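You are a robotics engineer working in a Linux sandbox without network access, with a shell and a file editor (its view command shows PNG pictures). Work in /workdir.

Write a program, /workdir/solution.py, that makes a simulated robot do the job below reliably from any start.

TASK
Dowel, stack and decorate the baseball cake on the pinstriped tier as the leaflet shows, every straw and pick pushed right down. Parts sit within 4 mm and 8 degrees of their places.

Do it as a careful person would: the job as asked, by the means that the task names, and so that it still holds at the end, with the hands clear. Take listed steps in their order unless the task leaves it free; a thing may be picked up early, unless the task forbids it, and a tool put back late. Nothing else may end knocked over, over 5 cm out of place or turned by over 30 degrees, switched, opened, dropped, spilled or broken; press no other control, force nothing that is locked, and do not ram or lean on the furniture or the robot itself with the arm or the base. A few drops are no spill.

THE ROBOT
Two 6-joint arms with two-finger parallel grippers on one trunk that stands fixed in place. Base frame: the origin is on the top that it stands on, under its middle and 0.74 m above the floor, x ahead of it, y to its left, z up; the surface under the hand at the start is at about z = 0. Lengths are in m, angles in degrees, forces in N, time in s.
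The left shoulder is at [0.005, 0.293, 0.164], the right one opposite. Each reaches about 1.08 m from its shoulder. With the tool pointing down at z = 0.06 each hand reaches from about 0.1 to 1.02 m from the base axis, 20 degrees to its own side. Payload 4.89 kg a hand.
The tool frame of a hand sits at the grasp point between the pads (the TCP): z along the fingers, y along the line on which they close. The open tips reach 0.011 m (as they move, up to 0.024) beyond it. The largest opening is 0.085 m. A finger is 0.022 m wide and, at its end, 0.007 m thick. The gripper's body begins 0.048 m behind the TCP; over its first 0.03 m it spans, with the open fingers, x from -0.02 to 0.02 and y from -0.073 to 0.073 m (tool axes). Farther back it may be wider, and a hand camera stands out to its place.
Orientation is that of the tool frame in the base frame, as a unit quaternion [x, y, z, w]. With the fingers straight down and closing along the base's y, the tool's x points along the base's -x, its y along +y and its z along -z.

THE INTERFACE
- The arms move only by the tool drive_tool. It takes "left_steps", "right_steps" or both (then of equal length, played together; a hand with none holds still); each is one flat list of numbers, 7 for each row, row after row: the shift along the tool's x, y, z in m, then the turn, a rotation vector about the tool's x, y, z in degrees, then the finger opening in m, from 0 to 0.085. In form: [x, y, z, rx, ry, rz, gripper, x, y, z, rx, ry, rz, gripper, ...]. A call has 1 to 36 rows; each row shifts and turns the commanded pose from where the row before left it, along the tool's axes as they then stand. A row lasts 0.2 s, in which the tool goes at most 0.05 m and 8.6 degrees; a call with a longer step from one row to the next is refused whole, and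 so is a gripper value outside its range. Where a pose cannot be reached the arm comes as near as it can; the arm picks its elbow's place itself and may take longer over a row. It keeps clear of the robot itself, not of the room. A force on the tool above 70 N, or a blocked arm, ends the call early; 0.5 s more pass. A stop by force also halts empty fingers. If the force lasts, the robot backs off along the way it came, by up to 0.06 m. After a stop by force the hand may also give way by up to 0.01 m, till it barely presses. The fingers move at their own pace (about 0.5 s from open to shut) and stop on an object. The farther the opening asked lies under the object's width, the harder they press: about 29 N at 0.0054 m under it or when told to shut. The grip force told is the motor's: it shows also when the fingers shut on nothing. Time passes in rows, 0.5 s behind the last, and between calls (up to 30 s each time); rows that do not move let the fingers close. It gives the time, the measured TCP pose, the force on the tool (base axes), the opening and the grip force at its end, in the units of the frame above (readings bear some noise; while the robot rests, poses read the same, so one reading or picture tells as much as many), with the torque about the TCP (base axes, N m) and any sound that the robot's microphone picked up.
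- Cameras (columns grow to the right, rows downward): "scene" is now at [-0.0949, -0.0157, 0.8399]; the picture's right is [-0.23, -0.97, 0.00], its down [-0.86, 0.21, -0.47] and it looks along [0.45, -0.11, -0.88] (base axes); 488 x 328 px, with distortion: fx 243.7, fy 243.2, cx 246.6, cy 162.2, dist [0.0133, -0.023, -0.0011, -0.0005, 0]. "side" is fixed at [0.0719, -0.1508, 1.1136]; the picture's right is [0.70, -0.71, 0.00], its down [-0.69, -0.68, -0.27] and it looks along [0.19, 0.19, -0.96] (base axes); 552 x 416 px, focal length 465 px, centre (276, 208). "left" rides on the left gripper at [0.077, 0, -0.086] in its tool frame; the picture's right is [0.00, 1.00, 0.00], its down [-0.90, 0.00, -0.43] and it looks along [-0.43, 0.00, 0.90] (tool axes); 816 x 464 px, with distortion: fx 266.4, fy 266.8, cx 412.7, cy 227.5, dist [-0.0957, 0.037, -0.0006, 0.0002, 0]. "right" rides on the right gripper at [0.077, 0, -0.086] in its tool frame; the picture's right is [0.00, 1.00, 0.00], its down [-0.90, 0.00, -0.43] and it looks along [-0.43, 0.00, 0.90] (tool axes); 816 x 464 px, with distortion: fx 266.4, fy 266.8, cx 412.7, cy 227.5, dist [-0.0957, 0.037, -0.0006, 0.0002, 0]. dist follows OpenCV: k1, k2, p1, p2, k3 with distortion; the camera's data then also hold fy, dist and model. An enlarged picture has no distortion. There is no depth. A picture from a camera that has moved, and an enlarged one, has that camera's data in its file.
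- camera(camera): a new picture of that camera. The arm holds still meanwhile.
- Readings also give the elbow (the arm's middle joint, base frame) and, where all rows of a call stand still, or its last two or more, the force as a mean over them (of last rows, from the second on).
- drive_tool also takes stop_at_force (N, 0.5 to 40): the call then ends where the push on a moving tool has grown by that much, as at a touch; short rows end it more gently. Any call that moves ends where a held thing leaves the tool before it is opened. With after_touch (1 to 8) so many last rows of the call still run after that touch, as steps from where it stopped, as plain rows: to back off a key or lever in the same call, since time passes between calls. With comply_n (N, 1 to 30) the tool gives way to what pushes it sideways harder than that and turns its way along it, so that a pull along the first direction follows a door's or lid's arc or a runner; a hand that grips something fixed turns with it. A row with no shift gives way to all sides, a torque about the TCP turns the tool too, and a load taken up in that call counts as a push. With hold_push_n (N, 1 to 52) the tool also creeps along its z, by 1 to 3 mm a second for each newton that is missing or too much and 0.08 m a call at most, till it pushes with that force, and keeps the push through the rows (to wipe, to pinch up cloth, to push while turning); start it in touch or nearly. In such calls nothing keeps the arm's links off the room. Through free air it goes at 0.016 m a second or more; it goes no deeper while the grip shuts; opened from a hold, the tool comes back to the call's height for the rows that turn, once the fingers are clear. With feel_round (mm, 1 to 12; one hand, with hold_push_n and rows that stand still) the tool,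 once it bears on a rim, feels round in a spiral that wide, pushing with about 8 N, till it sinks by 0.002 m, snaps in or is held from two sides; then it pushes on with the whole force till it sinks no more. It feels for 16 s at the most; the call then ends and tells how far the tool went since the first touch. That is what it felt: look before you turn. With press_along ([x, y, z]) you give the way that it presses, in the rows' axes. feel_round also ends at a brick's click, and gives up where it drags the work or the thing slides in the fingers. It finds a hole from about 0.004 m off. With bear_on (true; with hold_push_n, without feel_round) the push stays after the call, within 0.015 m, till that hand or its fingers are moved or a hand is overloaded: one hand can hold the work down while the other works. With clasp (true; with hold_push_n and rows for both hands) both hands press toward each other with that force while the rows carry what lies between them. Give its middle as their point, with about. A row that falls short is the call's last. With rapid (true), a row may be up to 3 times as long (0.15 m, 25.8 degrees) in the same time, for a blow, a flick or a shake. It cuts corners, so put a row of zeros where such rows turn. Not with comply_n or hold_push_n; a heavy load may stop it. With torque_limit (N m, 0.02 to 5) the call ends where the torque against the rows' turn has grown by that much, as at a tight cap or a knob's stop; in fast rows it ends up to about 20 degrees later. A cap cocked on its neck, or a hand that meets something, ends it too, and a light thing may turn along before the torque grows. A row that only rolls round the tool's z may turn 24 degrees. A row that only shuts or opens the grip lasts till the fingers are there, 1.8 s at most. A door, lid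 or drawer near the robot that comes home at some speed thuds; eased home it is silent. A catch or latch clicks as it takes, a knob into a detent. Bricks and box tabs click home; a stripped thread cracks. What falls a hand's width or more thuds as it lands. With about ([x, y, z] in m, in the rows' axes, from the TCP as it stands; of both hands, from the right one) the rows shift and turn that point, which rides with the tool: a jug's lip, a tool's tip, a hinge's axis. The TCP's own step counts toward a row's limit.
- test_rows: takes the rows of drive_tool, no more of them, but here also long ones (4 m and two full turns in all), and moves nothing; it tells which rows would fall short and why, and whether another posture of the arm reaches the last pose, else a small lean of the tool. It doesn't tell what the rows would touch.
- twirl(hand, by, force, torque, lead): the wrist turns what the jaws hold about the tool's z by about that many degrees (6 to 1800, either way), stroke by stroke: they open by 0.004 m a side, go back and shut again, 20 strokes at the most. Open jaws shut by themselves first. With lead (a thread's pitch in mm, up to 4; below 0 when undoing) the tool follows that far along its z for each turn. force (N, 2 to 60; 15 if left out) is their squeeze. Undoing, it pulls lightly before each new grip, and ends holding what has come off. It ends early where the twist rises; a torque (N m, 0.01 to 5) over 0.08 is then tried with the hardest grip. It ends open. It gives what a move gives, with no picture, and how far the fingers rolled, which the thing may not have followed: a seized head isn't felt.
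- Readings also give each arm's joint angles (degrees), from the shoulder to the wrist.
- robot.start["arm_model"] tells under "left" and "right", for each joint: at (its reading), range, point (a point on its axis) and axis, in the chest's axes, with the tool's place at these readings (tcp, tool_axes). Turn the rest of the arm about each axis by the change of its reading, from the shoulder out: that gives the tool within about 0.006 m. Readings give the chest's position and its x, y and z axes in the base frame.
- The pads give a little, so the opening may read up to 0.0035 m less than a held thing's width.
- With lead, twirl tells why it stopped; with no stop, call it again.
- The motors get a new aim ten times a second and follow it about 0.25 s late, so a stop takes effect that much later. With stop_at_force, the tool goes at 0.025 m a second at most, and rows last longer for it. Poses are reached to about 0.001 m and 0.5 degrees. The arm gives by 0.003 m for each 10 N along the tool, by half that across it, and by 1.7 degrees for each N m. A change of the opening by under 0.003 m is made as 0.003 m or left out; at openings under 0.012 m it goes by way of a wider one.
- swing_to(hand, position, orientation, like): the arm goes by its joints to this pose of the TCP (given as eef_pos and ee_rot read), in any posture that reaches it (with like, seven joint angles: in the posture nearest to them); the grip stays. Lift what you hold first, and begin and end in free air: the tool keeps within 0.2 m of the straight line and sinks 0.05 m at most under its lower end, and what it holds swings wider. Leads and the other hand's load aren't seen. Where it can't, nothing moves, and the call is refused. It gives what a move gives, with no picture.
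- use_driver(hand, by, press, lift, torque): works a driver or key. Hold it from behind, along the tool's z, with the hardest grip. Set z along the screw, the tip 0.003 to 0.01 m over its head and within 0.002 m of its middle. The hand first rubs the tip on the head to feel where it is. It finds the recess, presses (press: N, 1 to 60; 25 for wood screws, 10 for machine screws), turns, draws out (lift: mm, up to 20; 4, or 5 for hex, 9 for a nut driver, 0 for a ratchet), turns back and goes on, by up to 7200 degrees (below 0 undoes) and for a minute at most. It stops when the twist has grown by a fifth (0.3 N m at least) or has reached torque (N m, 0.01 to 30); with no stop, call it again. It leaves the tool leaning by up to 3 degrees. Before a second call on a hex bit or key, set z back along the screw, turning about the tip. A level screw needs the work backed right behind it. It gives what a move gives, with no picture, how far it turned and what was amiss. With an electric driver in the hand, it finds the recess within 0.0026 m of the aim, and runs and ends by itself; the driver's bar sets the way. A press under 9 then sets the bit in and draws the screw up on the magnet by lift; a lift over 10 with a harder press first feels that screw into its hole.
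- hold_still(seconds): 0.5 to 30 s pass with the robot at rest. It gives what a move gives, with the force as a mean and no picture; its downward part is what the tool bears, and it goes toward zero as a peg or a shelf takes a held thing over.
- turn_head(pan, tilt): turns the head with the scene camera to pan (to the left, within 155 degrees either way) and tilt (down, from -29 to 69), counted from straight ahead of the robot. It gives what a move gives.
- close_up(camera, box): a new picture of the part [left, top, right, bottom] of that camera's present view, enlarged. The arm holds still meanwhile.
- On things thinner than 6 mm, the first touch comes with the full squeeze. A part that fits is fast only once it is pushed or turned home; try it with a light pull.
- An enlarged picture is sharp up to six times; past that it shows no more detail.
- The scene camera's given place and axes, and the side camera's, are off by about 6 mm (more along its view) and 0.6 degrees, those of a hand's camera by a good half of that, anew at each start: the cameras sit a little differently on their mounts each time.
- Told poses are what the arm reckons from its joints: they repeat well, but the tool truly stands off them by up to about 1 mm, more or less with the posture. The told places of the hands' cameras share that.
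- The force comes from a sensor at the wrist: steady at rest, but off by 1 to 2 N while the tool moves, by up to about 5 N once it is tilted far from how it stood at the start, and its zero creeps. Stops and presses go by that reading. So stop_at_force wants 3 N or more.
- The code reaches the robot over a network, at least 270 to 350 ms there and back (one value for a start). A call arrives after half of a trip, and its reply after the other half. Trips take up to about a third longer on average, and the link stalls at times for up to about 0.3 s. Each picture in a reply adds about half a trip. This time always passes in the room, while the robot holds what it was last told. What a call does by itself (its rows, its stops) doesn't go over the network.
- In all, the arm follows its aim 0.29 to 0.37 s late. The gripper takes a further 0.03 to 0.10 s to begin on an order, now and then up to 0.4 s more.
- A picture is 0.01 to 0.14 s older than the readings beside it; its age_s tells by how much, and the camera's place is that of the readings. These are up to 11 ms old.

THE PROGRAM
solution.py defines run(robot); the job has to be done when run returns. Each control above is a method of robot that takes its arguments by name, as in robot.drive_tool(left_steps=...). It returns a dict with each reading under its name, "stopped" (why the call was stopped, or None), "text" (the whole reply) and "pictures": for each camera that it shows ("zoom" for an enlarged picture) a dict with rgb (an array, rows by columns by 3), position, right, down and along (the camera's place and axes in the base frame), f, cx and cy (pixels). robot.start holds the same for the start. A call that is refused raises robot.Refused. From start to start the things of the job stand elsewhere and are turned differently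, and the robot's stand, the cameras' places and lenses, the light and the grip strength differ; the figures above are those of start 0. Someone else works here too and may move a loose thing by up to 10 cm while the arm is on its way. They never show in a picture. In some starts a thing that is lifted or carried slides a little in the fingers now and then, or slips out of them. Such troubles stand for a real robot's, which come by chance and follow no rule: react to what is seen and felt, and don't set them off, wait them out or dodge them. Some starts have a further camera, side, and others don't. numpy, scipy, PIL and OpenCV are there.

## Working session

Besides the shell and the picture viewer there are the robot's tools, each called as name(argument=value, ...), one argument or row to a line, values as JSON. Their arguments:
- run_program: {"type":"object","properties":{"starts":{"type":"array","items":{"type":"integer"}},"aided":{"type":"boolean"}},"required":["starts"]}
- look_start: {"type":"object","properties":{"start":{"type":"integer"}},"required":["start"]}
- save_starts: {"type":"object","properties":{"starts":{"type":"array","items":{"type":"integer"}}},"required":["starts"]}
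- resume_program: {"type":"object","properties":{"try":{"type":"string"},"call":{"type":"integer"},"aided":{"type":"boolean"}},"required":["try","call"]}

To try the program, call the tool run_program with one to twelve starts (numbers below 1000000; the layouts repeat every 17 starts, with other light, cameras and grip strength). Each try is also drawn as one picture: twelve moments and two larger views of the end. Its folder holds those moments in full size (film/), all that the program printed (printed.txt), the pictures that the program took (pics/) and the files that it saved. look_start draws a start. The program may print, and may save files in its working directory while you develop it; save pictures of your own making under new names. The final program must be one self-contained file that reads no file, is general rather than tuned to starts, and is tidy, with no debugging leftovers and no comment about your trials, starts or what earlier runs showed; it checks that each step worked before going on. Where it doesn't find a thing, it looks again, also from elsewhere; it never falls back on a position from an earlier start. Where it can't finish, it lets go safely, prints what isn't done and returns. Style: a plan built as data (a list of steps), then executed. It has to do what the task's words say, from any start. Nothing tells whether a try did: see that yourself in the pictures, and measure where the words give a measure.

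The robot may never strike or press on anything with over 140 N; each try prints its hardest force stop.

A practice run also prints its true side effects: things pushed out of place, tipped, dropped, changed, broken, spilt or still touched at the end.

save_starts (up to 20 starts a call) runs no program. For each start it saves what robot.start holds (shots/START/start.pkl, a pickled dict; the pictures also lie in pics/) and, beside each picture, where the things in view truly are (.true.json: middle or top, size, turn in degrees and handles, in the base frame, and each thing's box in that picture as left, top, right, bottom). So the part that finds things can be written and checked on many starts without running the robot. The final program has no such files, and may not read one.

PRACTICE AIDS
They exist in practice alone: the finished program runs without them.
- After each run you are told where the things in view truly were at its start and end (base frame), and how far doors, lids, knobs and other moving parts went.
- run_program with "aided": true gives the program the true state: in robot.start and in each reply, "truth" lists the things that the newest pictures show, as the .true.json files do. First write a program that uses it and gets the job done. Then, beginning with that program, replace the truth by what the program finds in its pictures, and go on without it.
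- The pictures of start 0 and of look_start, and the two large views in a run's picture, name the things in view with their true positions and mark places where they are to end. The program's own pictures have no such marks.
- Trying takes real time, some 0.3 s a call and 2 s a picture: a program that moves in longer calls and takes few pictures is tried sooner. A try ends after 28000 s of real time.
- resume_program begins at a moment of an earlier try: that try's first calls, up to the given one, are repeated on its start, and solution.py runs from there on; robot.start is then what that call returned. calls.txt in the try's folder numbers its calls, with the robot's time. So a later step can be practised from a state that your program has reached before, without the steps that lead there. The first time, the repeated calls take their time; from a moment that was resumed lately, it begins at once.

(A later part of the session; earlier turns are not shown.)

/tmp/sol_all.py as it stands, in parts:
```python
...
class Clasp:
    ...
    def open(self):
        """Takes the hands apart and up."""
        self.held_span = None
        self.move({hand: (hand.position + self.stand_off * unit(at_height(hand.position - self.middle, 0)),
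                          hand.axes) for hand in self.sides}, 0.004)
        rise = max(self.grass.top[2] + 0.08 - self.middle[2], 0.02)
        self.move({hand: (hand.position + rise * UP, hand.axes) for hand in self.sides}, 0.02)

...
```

```bash
cd /workdir; cat src/p5_find.py
```

```text
# ---------------------------------------------------------------- finding things

SURE = {'base': 0.7, 'grass': 0.5, 'ball': 0.65, 'rack': 0.45}
HINT = {'base': 0.7, 'grass': 0.3, 'ball': 0.8, 'rack': 0.5}
YAW_SEARCH = {'base': (360, 2), 'grass': (120, 4), 'ball': (180, 6), 'rack': (180, 2)}
BORDER = ([(x, y) for x in np.linspace(-0.9, 0.9, 10) for y in (1, -1)]
          + [(x, y) for x in (1, -1) for y in np.linspace(-0.8, 0.8, 6)])


def ramp(value, low, high):
    return np.clip((value - low) / (high - low), 0, 1)


def on_ball(arc, side, outward=0.0):
    """A point by one of the ball's two seams, `arc` degrees from the top toward the front."""
    latitude = np.radians(24 + arc ** 2 / 550) + outward / BALL_RADIUS
    arc = np.radians(arc)
    return BALL_MIDDLE * UP + (BALL_RADIUS + 0.0005) * np.array(
        [np.cos(latitude) * np.sin(arc), side * np.sin(latitude), np.cos(latitude) * np.cos(arc)])


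def dark_spots(view, point, size):
    """How much darker each pixel is than the surroundings of a spot of this size."""
    pixels = size / view.pixel_size(point)
    shrink = min(1.0, 15 / pixels)
    light = view.tones[..., LIGHT]
    small = cv2.resize(light, None, fx=shrink, fy=shrink, interpolation=cv2.INTER_AREA)
    kernel = cv2.getStructuringElement(cv2.MORPH_ELLIPSE, (int(pixels * shrink) | 1,) * 2)
    around = cv2.resize(cv2.morphologyEx(small, cv2.MORPH_CLOSE, kernel), light.shape[::-1])
    return ramp(around - light, 0.08, 0.45)


def redness(view, point, blur):
    """How much redder each pixel is than the ball's icing around it."""
    green, pixel = view.tones[..., GREEN], view.pixel_size(point)
    around = cv2.blur(np.clip(green, -0.02, 0.05), (int(0.02 / pixel),) * 2)
    return ramp(around - cv2.GaussianBlur(green, (0, 0), max(blur / pixel - 0.7, 0.3)), 0.005, 0.00006 / blur + 0.01)


def probes(view, kind, middle, stacked):
    """What a thing looks like: (image, heights, points in its frame, weight).

    The least of the image's values at those heights counts, as a mean over the points."""
    light, warm, green = np.moveaxis(view.tones, -1, 0)
    if kind == 'rack':
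        wood = ramp(np.hypot(warm, green), 0.15, 0.33) * (warm > -0.2) * (green < 0.45)
        inside, outside = ([(x * (RACK_SIZE[0] / 2 + gap), y * (RACK_SIZE[1] / 2 + gap)) for x, y in BORDER]
                           for gap in (-0.004, 0.005))
        spine = [(x, 0) for x in np.linspace(-0.08, 0.08, 9)]
        return [(wood, (0, RACK_TOP), inside, 0.7), (wood, (RACK_TOP,), spine, 0.3),
                (wood, (0, RACK_TOP), outside, -0.8)]
    top = TOPS[kind]
    dark = dark_spots(view, middle + top * UP, 0.024)
    if kind == 'grass':
        plain = 1 - ramp(green, 0.25, 0.45) * (1 - dark)
        holes = GRASS_HOLES + ([] if stacked or middle[2] > 0 else [np.zeros(3)])
        return [(np.maximum(dark, plain), (top,), holes, 1),
                (plain, (top,), ring(0.05, range(0, 360, 30)), -1),
                (plain, (top,), ring(0.03, (0, 120, 240)) + ring(0.016, range(0, 360, 60)), -1)]
    plain = 1 - ramp(np.hypot(warm - 0.12, green), 0.4, 0.25) * ramp(light, -0.7, -0.4) * (1 - dark)
    if kind == 'base':
        between = ring(0.086, (16, -16, 48, -48, 80, -80, 105, -105, 150, -150, 180))
        found = [(dark, (top,), CANDLE_HOLES + PENNANT_HOLES, 1 if stacked else 0.6),
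                 (plain, (top,), between, -1)]
        return found if stacked else found + [(dark, (top,), STRAW_HOLES + [np.zeros(3)], 0.4),
                                              (plain, (top,), ring(0.062, range(0, 360, 30)), -0.5)]
    red = redness(view, middle + top * UP, 0.002)
    found = [(dark, (top,), [np.zeros(3)], 0.3), (plain, (top,), ring(0.01, range(0, 360, 45)), -0.5)]
    for arc in (5, 16, 27, 38):
        for outward, weight in ((0, 0.175), (0.01, -0.08), (-0.01, -0.08)):
            points = [on_ball(way * arc, side, outward) for way in (1, -1) for side in (1, -1)]
            found.append((red if weight > 0 else np.maximum(red, plain), (points[0][2],), points, weight))
    return found


def search(view, kind, middle, reach, stacked=False, count=1):
    """The best matches for a thing within `reach` of a place, as (score, thing)."""
    step = 0.002
    pad = int(0.115 / step)
    size = (np.broadcast_to(reach, 2) / step).astype(int)
    xs, ys = (step * np.arange(-n - pad, n + pad + 1) for n in size)
    grid = middle + np.stack([*np.meshgrid(xs, ys, indexing='ij'), np.zeros((len(xs), len(ys)))], -1)
    layers = []
    for image, heights, points, weight in probes(view, kind, middle, stacked):
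        level = np.min([view.sample(np.float32(image), grid + z * UP) * view.holds(grid + z * UP)
                        for z in heights], axis=0)
        layers.append((cv2.GaussianBlur(level, (0, 0), 0.6) * np.float32(weight / len(points)),
                       np.array(points)[:, :2]))
    rows, columns = 2 * size + 1
    best, best_yaw = np.full((rows, columns), -np.inf, np.float32), np.zeros((rows, columns))
    for yaw in range(0, *YAW_SEARCH[kind]):
        total = np.zeros((rows, columns), np.float32)
        for level, points in layers:
            for i, j in np.rint(points @ turn('z', yaw)[:2, :2].T / step).astype(int) + pad:
                total += level[i:i + rows, j:j + columns]
        best_yaw[total > best] = yaw
        best = np.maximum(best, total)
    found = []
    for _ in range(count):
        i, j = np.unravel_index(best.argmax(), best.shape)
        found.append((float(best[i, j]), Thing(kind, grid[i + pad, j + pad], best_yaw[i, j])))
        best[max(i - 35, 0):i + 35, max(j - 35, 0):j + 35] = -np.inf
    return found


def search_ball(view, middle, reach, count):
    """The best matches for the ball from afar: a pale disc that is warmer than all around it."""
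    xs, ys = (np.arange(-span, span + 0.002, 0.004) for span in np.broadcast_to(reach, 2))
    feet = middle + np.stack(np.meshgrid(xs, ys, [0.0]), -1).reshape(-1, 3)
    middles = (feet + BALL_MIDDLE * UP)[:, None]
    rays = unit(middles - view.origin)
    across, angles = unit(np.cross(rays, view.tool[:, 0])), np.radians(np.arange(0, 360, 15))[:, None]
    spokes = BALL_RADIUS * (np.cos(angles) * across + np.sin(angles) * np.cross(rays, across))
    _, warm, green = np.moveaxis(view.tones, -1, 0)
    pale = np.float32(ramp(np.hypot(warm - 0.2, green), 0.4, 0.25))
    inner, outer = (view.sample(np.float32(warm), middles + share * spokes) for share in (0.85, 1.15))
    inside = np.mean([view.sample(pale, middles + share * spokes) for share in (0.3, 0.55, 0.8)], axis=0)
    scores = (ramp(inner - outer, 0.02, 0.1) * inside * view.holds(middles + 1.15 * spokes)).mean(1)
    found = []
    for _ in range(count):
        best = scores.argmax()
        near = np.linalg.norm(feet - feet[best], axis=1) < 0.07
        found.append((float(scores[best]), Thing('ball', feet[near & (scores > scores[best] - 0.02)].mean(0))))
        scores[near] = 0
    return found


def hints(view, kind, middle, reach, count, stacked=False):
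    """Likely places of a thing in a wide picture, as (score, thing)."""
    found = (search_ball(view, middle, reach, count) if kind == 'ball'
             else search(view, kind, middle, reach, stacked, count))
    return [(score, thing) for score, thing in found if score > HINT[kind]]


# ---------------------------------------------------------------- measuring by edges

@dataclass
class Outline:
    """Points on edges of a thing, the edges' directions there, and their weights."""
    points: np.ndarray
    tangents: np.ndarray
    weights: np.ndarray


def joined(*outlines):
    return Outline(*map(np.concatenate, zip(*map(astuple, outlines))))


def arc(centre, radius, angles=range(0, 360, 12), weight=1.0):
    spokes = np.array(ring(1.0, angles))
    return Outline(centre + radius * spokes, np.cross(UP, spokes), np.full(len(spokes), weight / len(spokes)))


def edge(start, end, count=20, weight=1.0):
    return Outline(np.linspace(start, end, count + 2)[1:-1], np.tile(unit(end - start), (count, 1)),
                   np.full(count, weight / count))


class Edges:
    """Scores outlines against a picture."""

    def __init__(self, view, point, blur):
        self.view = view
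        self.slopes = view.slopes(max(blur / view.pixel_size(point), 0.6))

    def score(self, outline, shifts=np.zeros((1, 1, 3)), pale=False):
        """How well the outline lies on edges (0 to 1) after each set of shifts of its points.

        With `pale`, an edge counts against it unless the brighter side is on the outline's left."""
        view, points = self.view, outline.points + shifts
        along = unit(view.project(outline.points + 1e-4 * outline.tangents) - view.project(outline.points))
        right, down = (view.sample(slope, points) for slope in self.slopes)
        leftward = right * along[:, 1:] - down * along[:, :1]
        across = np.linalg.norm(leftward, axis=-1)
        lengthwise = np.linalg.norm(right * along[:, :1] + down * along[:, 1:], axis=-1)
        strength = np.sqrt(np.minimum(across, 0.5)) * 2 * np.maximum(across - lengthwise, 0) / (across + 0.01)
        if pale:
            strength *= np.clip(leftward[..., LIGHT] / 0.03, -1, 1)
        return (strength * view.holds(points)) @ outline.weights / outline.weights.sum()

    def slide(self, outline, reach, step, axes=np.eye(3)[:2]):
        """The shift along the axes that fits the outline best, and its score."""
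        centre = np.zeros(3)
        for reach, step in ((reach, step), (step, step / 4)):
            ticks = np.arange(-reach, reach + step / 2, step)
            shifts = centre + np.array(list(itertools.product(ticks, repeat=len(axes)))) @ axes
            scores = self.score(outline, shifts[:, None])
            centre = shifts[scores.argmax()]
        return centre, float(scores.max())


def hole_outline(centre, radius):
    return joined(arc(centre, radius + CHAMFER), arc(centre - CHAMFER * UP, radius))


def holes_of(kind):
    """A tier's holes as (place in its frame, radius)."""
    if kind == 'base':
        return ([(hole, WIDE_HOLE) for hole in STRAW_HOLES]
                + [(hole, NARROW_HOLE) for hole in CANDLE_HOLES + PENNANT_HOLES])
    return [(hole, WIDE_HOLE) for hole in GRASS_HOLES] if kind == 'grass' else [(np.zeros(3), NARROW_HOLE)]


def sight_holes(view, tier, holes, reach=0.004):
    """Those of the tier's holes that the picture shows, as (place in its frame, place seen)."""
    top = TOPS[tier.kind]
    edges, seen = Edges(view, tier.point((0, 0, top)), 0.0003), []
    for local, radius in holes:
        expected = tier.point(local, top)
        if view.holds(expected, 10):
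            shift, score = edges.slide(hole_outline(expected, radius), reach, 0.0004)
            if score > 0.3:
                seen.append((local, expected + shift))
    return seen


def fit_tier(view, tier, reach=0.004, filled=()):
    """The tier as its free holes in the picture place it, or None; a single hole keeps the yaw."""
    holes = [hole for hole in holes_of(tier.kind) if not any(apart(hole[0], place) < 0.01 for place in filled)]
    if not holes:
        return tier
    seen = sight_holes(view, tier, holes, reach)
    while len(seen) >= min(len(holes), 3):
        local, found = (np.array(points) @ [1, 1j, 0] for points in zip(*seen))
        twist = np.vdot(local - local.mean(), found - found.mean()) or np.exp(1j * np.radians(tier.yaw))
        centres = found - local * twist / abs(twist)
        errors = abs(centres - centres.mean())
        if errors.max() < 0.001:
            foot = np.array([centres.mean().real, centres.mean().imag, tier.foot[2]])
            return replace(tier, foot=foot, yaw=float(np.angle(twist, deg=True)))
        del seen[errors.argmax()]
    return None


def fit_squeezed_grass(view, grass):
    """The grass tier as its holes place it while it is squeezed and may have sunk, or None."""
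    for sunk in (0, 0.006, -0.006, 0.012, 0.018, 0.024):
        guess = replace(grass, foot=grass.foot - sunk * UP)
        seen = sight_holes(view, guess, holes_of('grass'), 0.007)
        if len(seen) == 3:
            local, found = (np.array(points)[:, :2] for points in zip(*seen))
            left, scales, right = np.linalg.svd((found - found.mean(0)).T @ np.linalg.pinv(local.T))
            if abs(scales[0] - 1) < 0.05 and scales[1] > 0.89 * scales[0]:
                top = view.origin + (at_height(found.mean(0), guess.top[2]) - view.origin) / scales[0]
                yaw = grass.yaw + wrap(heading((left @ right)[:, 0]) - grass.yaw)
                return replace(grass, foot=top - GRASS_TOP * UP, yaw=yaw)
    return None


def fit_ball_yaw(view, ball):
    """The ball's yaw, from its stitches: they are chevrons that all point to its back."""
    red = np.float32(redness(view, ball.point((0, 0, BALL_TOP)), 0.0005))
    stitches = np.array([on_ball(-5.0 + 10.55 * index + 1.35 * abs(arm), side, arm * 0.001)
                         for index in range(-3, 5) for side in (1, -1) for arm in (-2.2, -1.2, 1.2, 2.2)])
    yaws = ball.yaw + np.r_[np.arange(-8, 8, 0.5), np.arange(172, 188, 0.5)]
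    scores = np.array([view.sample(red, ball.foot + stitches @ turn('z', yaw).T).mean() for yaw in yaws])
    return yaws[scores.argmax()]


def rack_outline(view, rack):
    corners = [rack.point((x * RACK_SIZE[0] / 2, y * RACK_SIZE[1] / 2, 0))
               for x, y in ((1, 1), (-1, 1), (-1, -1), (1, -1), (1, 1))]
    sides = list(zip(corners, corners[1:]))
    return joined(*(edge(a + RACK_TOP * UP, b + RACK_TOP * UP) for a, b in sides),
                  *(edge(a, b) for a, b in sides if np.cross(b - a, view.origin - a)[2] < 0))


def fit_rack(view, rack):
    """The rack as the edges of its top place it."""
    edges, fits = Edges(view, rack.foot, 0.0008), []
    for yaw in rack.yaw + np.arange(-4, 4.1, 0.5):
        shift, score = edges.slide(rack_outline(view, replace(rack, yaw=yaw)), 0.006, 0.001)
        fits.append((score, yaw, tuple(rack.foot + shift)))
    _, yaw, foot = max(fits)
    return replace(rack, foot=np.array(foot), yaw=yaw)


def colour_of(kind, tones):
    """How well the tones fit the colour of a kind of stick."""
    _, warm, green = np.moveaxis(tones, -1, 0)
    if kind == 'long straw':
        return ramp(warm, 0.25, -0.3)
    if kind in ('short straw', 'red pennant'):
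        return ramp(green, -0.08, -0.3) * ramp(warm, *((1.0, 0.7) if kind == 'short straw' else (0.4, 0.7)))
    if kind == 'rod':
        return ramp(abs(warm - 0.45), 0.3, 0.15) * ramp(green, 0.04, 0.07)
    if kind == 'candle':
        return ramp(warm, 0.6, 0.9) * ramp(abs(green - 0.07), 0.2, 0.12)
    return ramp(warm, 0.5, 0.8) * ramp(green, 0.13, 0.28)


def likeness(views, stick):
    """How well the pictures show the stick's colour where the stick would be."""
    points = np.array([stick.point(local) for local in STICKS[stick.kind].coloured])
    points = points + np.array([np.zeros(3)] + ring(0.0025, range(0, 360, 60)))[:, None]
    values = []
    for view in views:
        shown = view.holds(points).all(0)
        if shown.mean() >= 0.5:
            values.append(colour_of(stick.kind, view.sample(view.tones, points[:, shown])).mean(1).max())
    return np.mean(values) if values else 0.0


def read_rack(views, rack, kinds):
    """Deals the kinds out to the rack's slots by their colours; gives the fit and the sticks."""
    def best(kind, slot):
        yaws = rack.yaw + np.arange(0, STICKS[kind].flat or 1, 90)
        options = [Thing(kind, rack.point(slot, STICKS[kind].racked), yaw, rack) for yaw in yaws]
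        return max(((likeness(views, stick), stick) for stick in options), key=lambda pair: pair[0])

    table = {kind: [best(kind, slot) for slot in SLOTS] for kind in set(kinds)}
    scores = np.array([[score for score, _ in table[kind]] for kind in kinds])
    rows, slots = linear_sum_assignment(-scores)
    return scores[rows, slots].mean(), [table[kinds[row]][slot][1] for row, slot in zip(rows, slots)]


def fit_mount(views, base):
    """How a hand's camera sits on its mount, from pictures of the base tier's holes."""
    sightings = []
    for view in views:
        score, tier = search(view, 'base', base.foot, 0.03)[0]
        seen = sight_holes(view, tier, holes_of('base')) if score > SURE['base'] else []
        if len(seen) >= 5:
            sightings.append((view, np.array([local for local, _ in seen]),
                              view.project([place for _, place in seen])))
    if len(sightings) < 2:
        return None

    def errors(guess):
        tier, out = Thing('base', at_height(guess[6:8], 0), np.degrees(guess[8])), []
        for view, holes, pixels in sightings:
            view.remount(guess[:6])
            places = tier.foot + holes @ turn('z', tier.yaw).T
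            out.append((view.on_level(pixels, BASE_TOP) - places)[:, :2].ravel() / 0.0003)
        return np.concatenate(out + [guess[:3] / 0.004, guess[3:6] / 0.006])

    fit = least_squares(errors, np.r_[np.zeros(6), base.foot[:2], np.radians(base.yaw)], x_scale=0.001)
    return fit.x[:6] if np.std(fit.fun[:-6]) < 1.5 else None


def shaft(view, top, radius, low, high, weight):
    """Both sides of an upright cylinder, between two heights counted from `top`."""
    side = radius * unit(np.cross(UP, top - view.origin))
    return joined(*(edge(top + low * UP + way * side, top + high * UP + way * side, 12, weight / 2)
                    for way in (1, -1)))


def head_outline(view, stick):
    """The edges around a stick's upper end."""
    top = stick.point((0, 0, STICKS[stick.kind].length))
    far = heading(top - view.origin) + np.arange(-80, 81, 10)
    if 'straw' in stick.kind:
        return joined(arc(top, 0.006), arc(top, 0.0052, weight=0.6), shaft(view, top, 0.006, -0.022, 0, 1))
    if stick.kind == 'rod':
        return joined(arc(top, 0.0037), shaft(view, top, 0.006, -0.05, -0.006, 1.5))
    if stick.kind == 'candle':
        return joined(arc(top, 0.0045, weight=0.7), arc(top - 0.004 * UP, 0.0064, far),
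                      shaft(view, top, 0.0064, -0.026, -0.004, 1))
    if stick.kind != 'star':
        flag = [edge(stick.point((0.004, y, 0.134)), stick.point((0.03, y, 0.127)), 8, 0.2)
                for y in (0.0013, -0.0013)]
        return joined(arc(top, 0.003, weight=1.5), shaft(view, top, 0.003, -0.03, 0, 1), *flag)
    rim = [(radius * np.sin(angle), 0.06 + radius * np.cos(angle))
           for radius, angle in zip((0.022, 0.0095) * 3, np.radians(np.arange(-72, 73, 36)))]
    faces = [[stick.point((x, y, z)) for x, z in rim] for y in (0.004, -0.004)]
    return joined(*(edge(a, b, 6, 2) for a, b in list(zip(*faces))[::2]),
                  *(edge(a, b, 6) for face in faces for a, b in zip(face, face[1:])))


def fit_stick(view, stick, reach=0.005):
    """The stick, upright under its top as a close picture shows that, and how sure this is."""
    stick = replace(stick, foot=stick.point((STICKS[stick.kind].lean, 0, 0)))
    outline = head_outline(view, stick)
    shift, score = Edges(view, outline.points[0], 0.0003).slide(outline, reach, 0.0004)
    return replace(stick, foot=stick.foot + shift), score


def fit_tip(view, tip, radius, middle):
    """Where a held stick's lower end is seen against a dark hole, or None; its height is taken as known.

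    The end lies near the plane between the pads, of which `middle` is a point."""
    edges, side = Edges(view, tip, 0.00025), view.tool[:, 1]
    away = unit(at_height(tip - view.origin, 0))
    start = tip - (tip - middle) @ side * side
    end = arc(start, radius, heading(-away) + np.arange(-65, 66, 5))
    sides = shaft(view, start, radius, 0.001, 0.001 + 3.5 * radius, 1)
    shifts = np.array([along * away + across * side for along in np.arange(-0.006, 0.0061, 0.0002)
                       for across in np.arange(-0.0034, 0.0035, 0.0002)])[:, None]
    clearness = edges.score(end, shifts, pale=True)
    best = np.argmax(clearness + 0.3 * edges.score(end, shifts) + 0.7 * edges.score(sides, shifts))
    note('tip', round(clearness[best], 2), ((start + shifts[best, 0] - tip) @ np.array([away, side]).T * 1000).round(1), round(shifts[best, 0] @ side * 1000, 1))  # dev
    return start + shifts[best, 0] if clearness[best] > 0.5 else None


def fit_hole(view, hole, tip, stem):
    """Where a hole is that a held stick partly hides; None if it is unclear."""
    outline = hole_outline(hole, stem + 0.0003)
    rays = view.origin - outline.points
    heights = tip[2] - hole[2] + np.linspace(0, 0.05, 50)[:, None, None]
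    sight_lines = outline.points + rays / rays[:, 2:] * heights
    hidden = (np.linalg.norm((sight_lines - tip)[..., :2], axis=-1) < stem + 0.0005).any(0)
    outline.weights = outline.weights * np.where(hidden, 0.05, 1)
    shift, score = Edges(view, hole, 0.0003).slide(outline, 0.005, 0.0004)
    note('hole', round(score, 2), (shift[:2] * 1000).round(1), round(hidden.mean(), 2))  # dev
    return hole + shift if score > 0.5 else None


def straw_pride(view, straw):
    """How far a straw stands out of its hole, by how far its colour reaches; None if it is not there."""
    ray = straw.top - view.origin
    away, spans = unit(at_height(ray, 0)), np.arange(0.002, 0.024, 0.0002)
    points = straw.top + np.outer(spans, away)[:, None] + np.outer((-0.001, 0, 0.001), np.cross(UP, away))
    coloured = colour_of(straw.kind, view.sample(view.tones, points)).mean(1) > 0.5
    if coloured.sum() < 3:
        return None
    return (spans[coloured][-1] - STICKS[straw.kind].stem) * -ray[2] / (ray @ away)


def first_line(views, outline, axis, reach):
    """How far a straight outline goes along an axis till it lies on an edge, or None."""
    ticks = np.arange(0, reach, 0.002)
    shifts = np.outer(ticks, axis)[:, None]
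    scores = np.max([Edges(view, outline.points.mean(0) + axis * reach / 2, 0.0015).score(outline, shifts)
                     * view.clear_of_fingers(outline.points + shifts).mean(1) for view in views], axis=0)
    peaks = find_peaks(scores, height=max(0.12, 0.55 * scores.max()))[0]
    note('line', axis, [(round(ticks[i], 3), round(scores[i], 2)) for i in peaks])  # dev
    return ticks[peaks[0]] if len(peaks) else None


def first_faint_line(view, start, end, axis, reach):
    """The same for a faint edge, which has to show in each third of its length; 0 if there is none."""
    ticks, thirds = np.arange(0, reach, 0.002), np.linspace(start, end, 4)
    edges = Edges(view, start, 0.0015)
    scores = [edges.score(edge(a, b), np.outer(ticks, axis)[:, None]) for a, b in zip(thirds, thirds[1:])]
    peaks = find_peaks(maximum_filter1d(scores, 3).min(0), height=0.045)[0]
    return ticks[peaks[0]] if len(peaks) else 0.0
```

```bash
cd /workdir; cat t_v.py; python3 t_v.py 3 runs/057_start63/08[4-9]*.pkl runs/057_start63/09[0-4]*.pkl; cp v/a.png v/b.png; ls runs/057_start63/08[3-9]*; sed -n '/== red pennant/,/== yellow/p' runs/057_start83/log.txt; sed -n '/== yellow/,+14p' runs/057_start83/log.txt | head -16;  ls runs/057_start83/08[3-9]* runs/057_start83/09*
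```

```text
from dv import *
import sys
ims=[]
for pat in sys.argv[2:]:
    for f in sorted(glob.glob(pat)):
        v=lv(f); im=bgr(v); cv2.putText(im,f.split('start')[-1][:-4],(5,22),0,0.8,(0,0,255),2); ims.append(im)
c=int(sys.argv[1]); tile(ims,cols=c,size=(1632//c,928//c))
runs/057_start63/083_aim_red_pennant.pkl
runs/057_start63/084_after_red_pennant.pkl
runs/057_start63/085_pre_yellow_pennant.pkl
runs/057_start63/086_aim_yellow_pennant.pkl
runs/057_start63/087_aim_yellow_pennant.pkl
runs/057_start63/088_aim_yellow_pennant.pkl
runs/057_start63/089_aim_yellow_pennant.pkl
 956 == red pennant
 956 stance right 0.1 0
 961 pre red pennant 0.73 1.0 [2.8 4.5]
 969 grip 0 0.0061 1.9
 972 grip 0.0004 0.0061 0.2
 975 grip 0.0004 0.0061 0.1
 979 grip 0.0008 0.0061 0.1
 982 grip 0.0008 0.0061 0.1
 985 grip 0.0012 0.0058 4.8
 992 hole 1.12 [-1.1  0.4] 0.45
 995 tip 1.04 [ 0.6 -0.2] -1.2
1003 entry 3 [-0.7  0.3 -7.4]
1009 home 23.6 True
1013 stands 0.72 0.83 [0.7 6.8]
1013 true  [ 0.4428 -0.0647  0.107 ]
1013 == yellow pennant
1013 == yellow pennant
1013 stance right 3.5 24
1022 pre yellow pennant 0.5 0.88 [-1.8 -4.7]
1030 grip 0 0.0061 0.0
1034 grip 0.0004 0.0061 0.0
1037 grip 0.0004 0.0061 0.0
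1040 grip 0.0008 0.0061 0.5
1043 grip 0.0008 0.0061 0.0
1046 grip 0.0012 0.0058 5.0
1054 hole 0.42 [ 0.  -0.5] 0.37
1057 hole 0.47 [-4.9  1.8] 0.9
1059 hole 0.46 [-4.7  0.9] 0.9
1066 hole 0.2 [3.1 1.4] 0.28
1069 hole 0.18 [ 1.8 -1.3] 0.58
1071 hole 0.24 [-5.4  2.6] 0.7
1116 == yellow pennant
runs/057_start83/083_after_candle.pkl
runs/057_start83/084_pre_red_pennant.pkl
runs/057_start83/085_aim_red_pennant.pkl
runs/057_start83/086_aim_red_pennant.pkl
runs/057_start83/087_after_red_pennant.pkl
runs/057_start83/088_pre_yellow_pennant.pkl
runs/057_start83/089_aim_yellow_pennant.pkl
runs/057_start83/090_aim_yellow_pennant.pkl
runs/057_start83/091_aim_yellow_pennant.pkl
runs/057_start83/092_aim_yellow_pennant.pkl
runs/057_start83/093_aim_yellow_pennant.pkl
runs/057_start83/094_aim_yellow_pennant.pkl
runs/057_start83/095_aim_yellow_pennant.pkl
runs/057_start83/096_aim_yellow_pennant.pkl
runs/057_start83/097_aim_yellow_pennant.pkl
runs/057_start83/098_aim_yellow_pennant.pkl
runs/057_start83/099_aim_yellow_pennant.pkl
```

View /workdir/v/b.png

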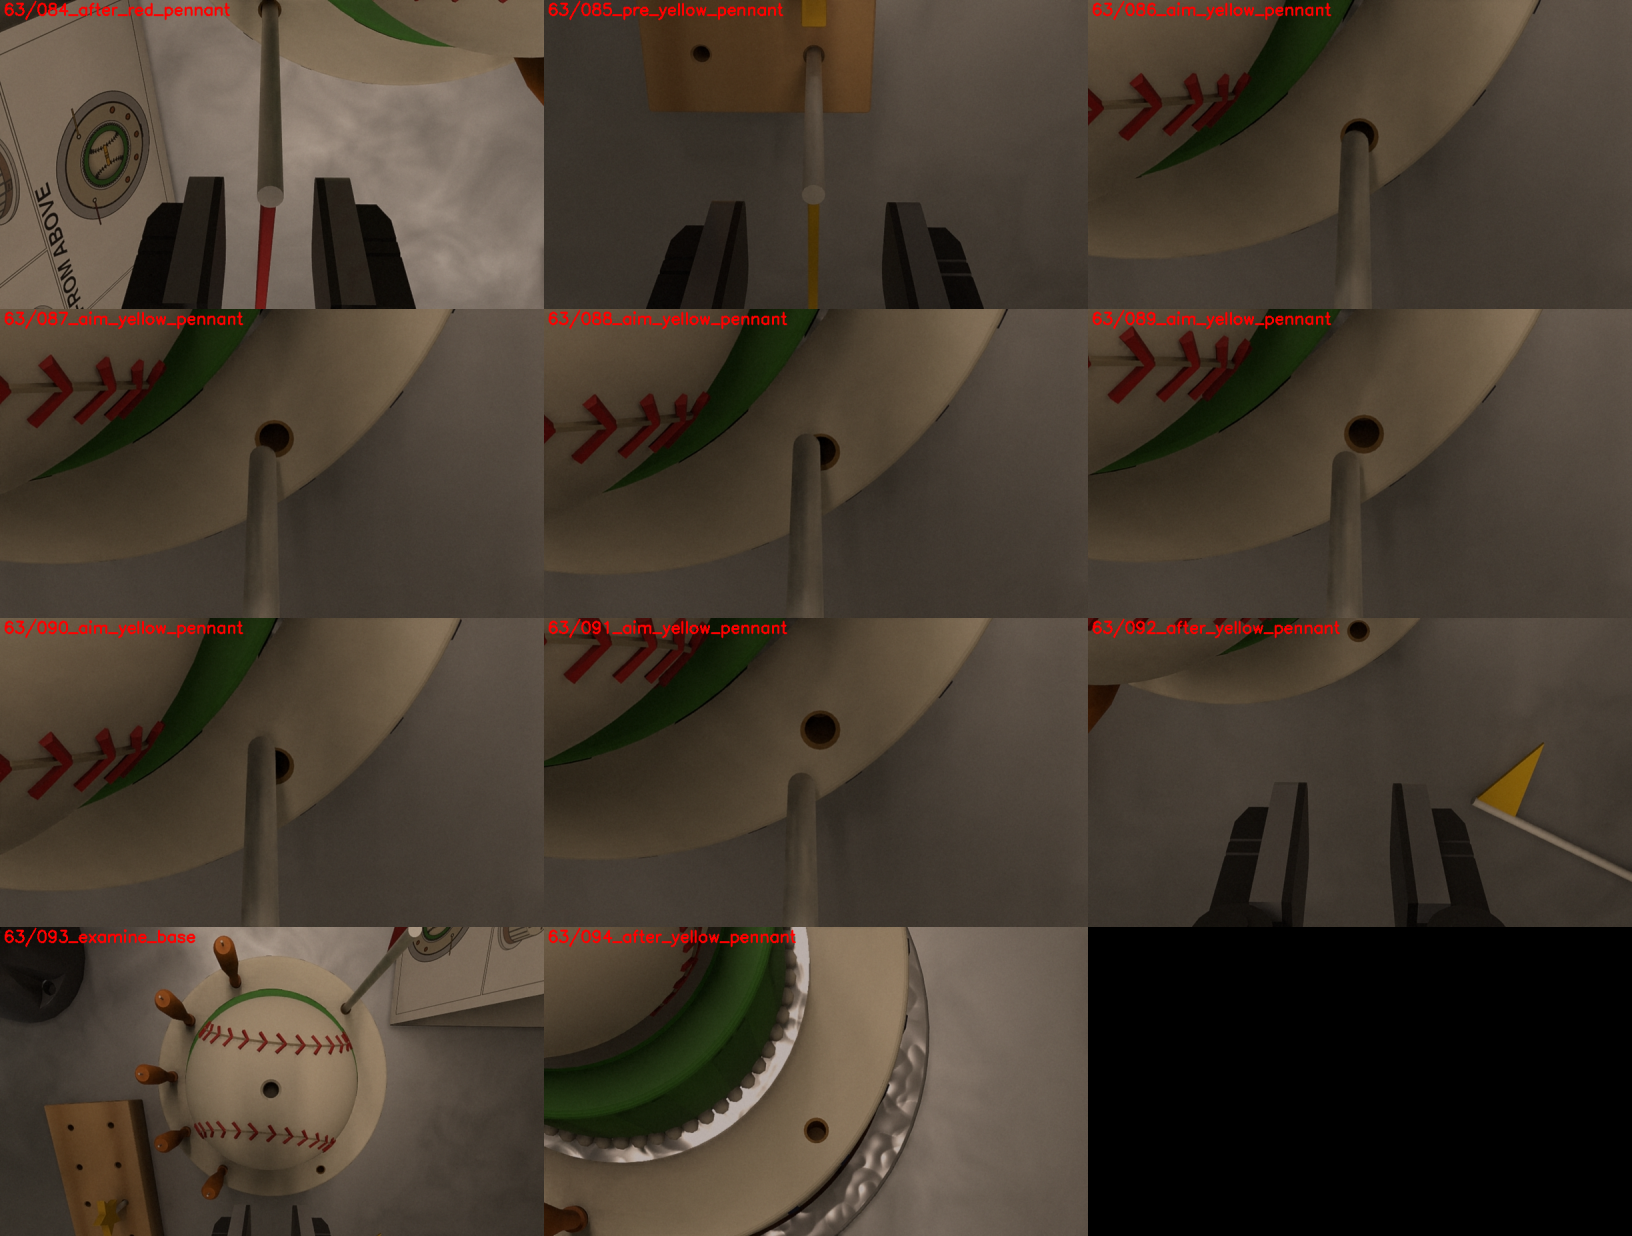

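```bash
cd /workdir; python3 t_v.py 4 runs/057_start83/08[89]*.pkl runs/057_start83/09*.pkl runs/057_start83/10[0-3]*.pkl
```

```text
(no output)
```

View /workdir/v/a.png

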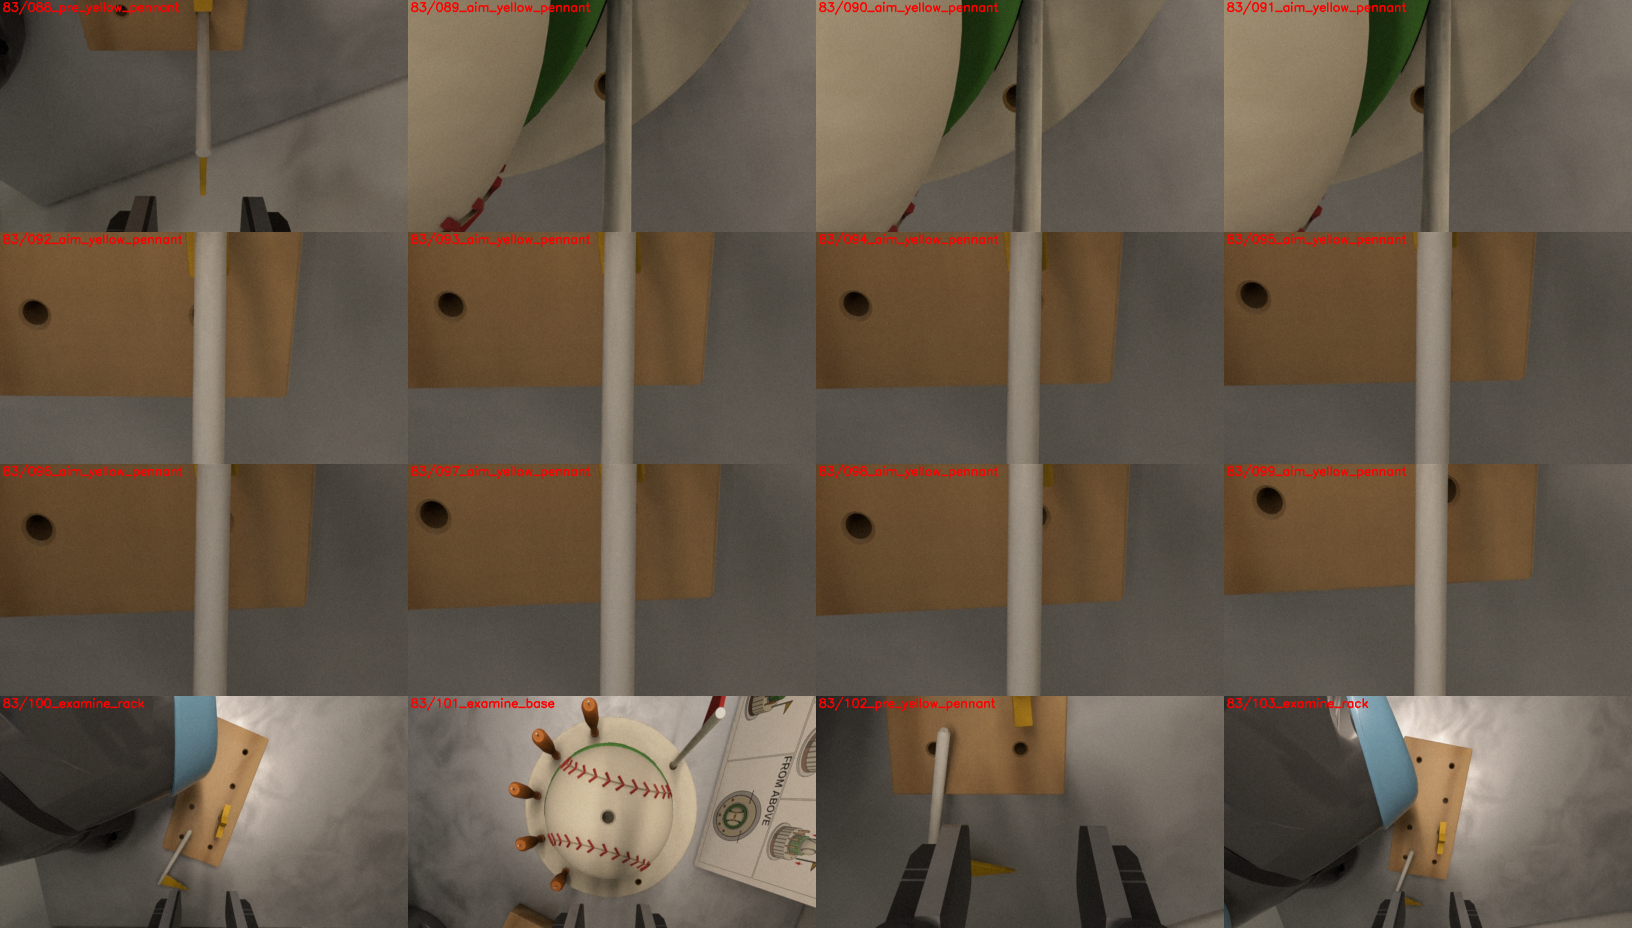

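```bash
cd /workdir; cat > t_bs.py <<'E'
import glob,re,sys
for d in sorted(glob.glob('runs/0[4-9][0-9]_start*')):
    try: L=open(d+'/log.txt').read().split('\n')
    except: continue
    if not any('== finding' in l for l in L): continue
    out=[];step=''
    for l in L:
        m=re.match(r'\s*(\d+) (.*)',l)
        if not m: continue
        t,s=m.groups()
        if s.startswith('=='): step=s[3:]
        if step=='ball' and s.startswith('pinch'): out.append('P%s:%s'%(t,'/'.join(s.split()[-2:])))
        if step=='ball' and s.startswith('thread'): out.append('T%s:%s'%(t,s.split()[-1]))
        if s.startswith('hangs lower'): out.append('[%s low %.0f]'%(step,float(s.split()[2])*1000))
        if s.startswith('sounded'): out.append('[%s snd %.0f]'%(step,float(s.split()[1])*1000))
        if 'TROUBLE' in s and ('slip' in s or 'left the' in s): out.append('[%s %s SLIP]'%(t,step))
    print(d[5:],' '.join(out))
E
python3 t_bs.py
```

```text
040_start36 
040_start41 P605:0.0807/14.3 T628:14.2
040_start42 P579:0.0805/14.0 T607:12.7
040_start43 P602:0.0812/12.6 T627:12.1
040_start44 
040_start46 P804:0.0796/12.8 T836:12.1
040_start47 
040_start48 P612:0.0805/15.4 T639:14.8
040_start49 P794:0.0816/14.0 T825:13.5
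040_start50 P593:0.0796/13.2 T616:12.2
040_start51 P582:0.0803/12.4 T605:12.5
040_start52 
041_start36 P596:0.0803/12.3 [602 ball SLIP] P703:0.0816/14.4 T736:13.8
041_start42 P584:0.0817/15.4 T612:14.3
041_start43 P591:0.0812/13.6 T616:11.7
041_start44 P589:0.0809/16.9 T616:15.1 [yellow pennant low 14]
041_start47 P624:0.082/12.8 T658:11.9
041_start49 P608:0.0813/12.9 T639:12.6
041_start50 P582:0.0796/16.7 T604:13.7
041_start51 P560:0.0815/15.0 T583:14.8
041_start52 P578:0.0796/15.7 T601:13.0 [882 red pennant SLIP] [910 red pennant SLIP]
041_start53 [327 grass tier SLIP]
041_start54 P617:0.0805/14.6 T648:12.4
041_start55 
043_start42 
043_start50 
043_start52 
050_start36 
050_start43 
050_start44 
050_start47 
050_start49 
050_start50 
050_start51 
050_start52 
053_start44 P583:0.0803/16.1 T611:14.5
053_start50 P634:0.0796/16.7 T656:15.7
053_start52 P570:0.0796/14.8 T593:13.5
053_start53 P573:0.0812/15.5 T606:14.6
053_start55 P690:0.0815/12.9 T715:12.9
053_start57 P557:0.0805/16.6 T581:16.1
053_start58 P593:0.0804/16.7 [604 ball SLIP]
053_start59 P583:0.0808/16.0 T611:16.0
053_start62 P594:0.0802/16.8 T629:16.0
053_start63 
053_start65 [rod low 2] [rod low 2] [rod low 1] [rod low 16]
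053_start67 P562:0.08/15.6 [572 ball SLIP]
057_start57 [391 grass tier SLIP] P567:0.0801/18.2 T591:14.4 [713 candle 3 SLIP]
057_start58 P616:0.08/14.9 T639:14.6
057_start63 P701:0.0795/14.9 T732:13.0
057_start65 P626:0.0815/12.8 [643 ball SLIP]
057_start67 P577:0.08/15.5 T599:14.4
057_start68 
057_start71 P613:0.0796/14.7 T644:12.7
057_start72 P726:0.0803/14.2 T749:13.3
057_start73 P631:0.0804/11.9 T656:11.1
057_start77 P586:0.0815/13.3 T610:13.0
057_start81 P608:0.0803/14.1 [626 ball SLIP]
057_start83 [410 grass tier SLIP] P663:0.0803/17.1 T693:16.4 [yellow pennant low 5]
```

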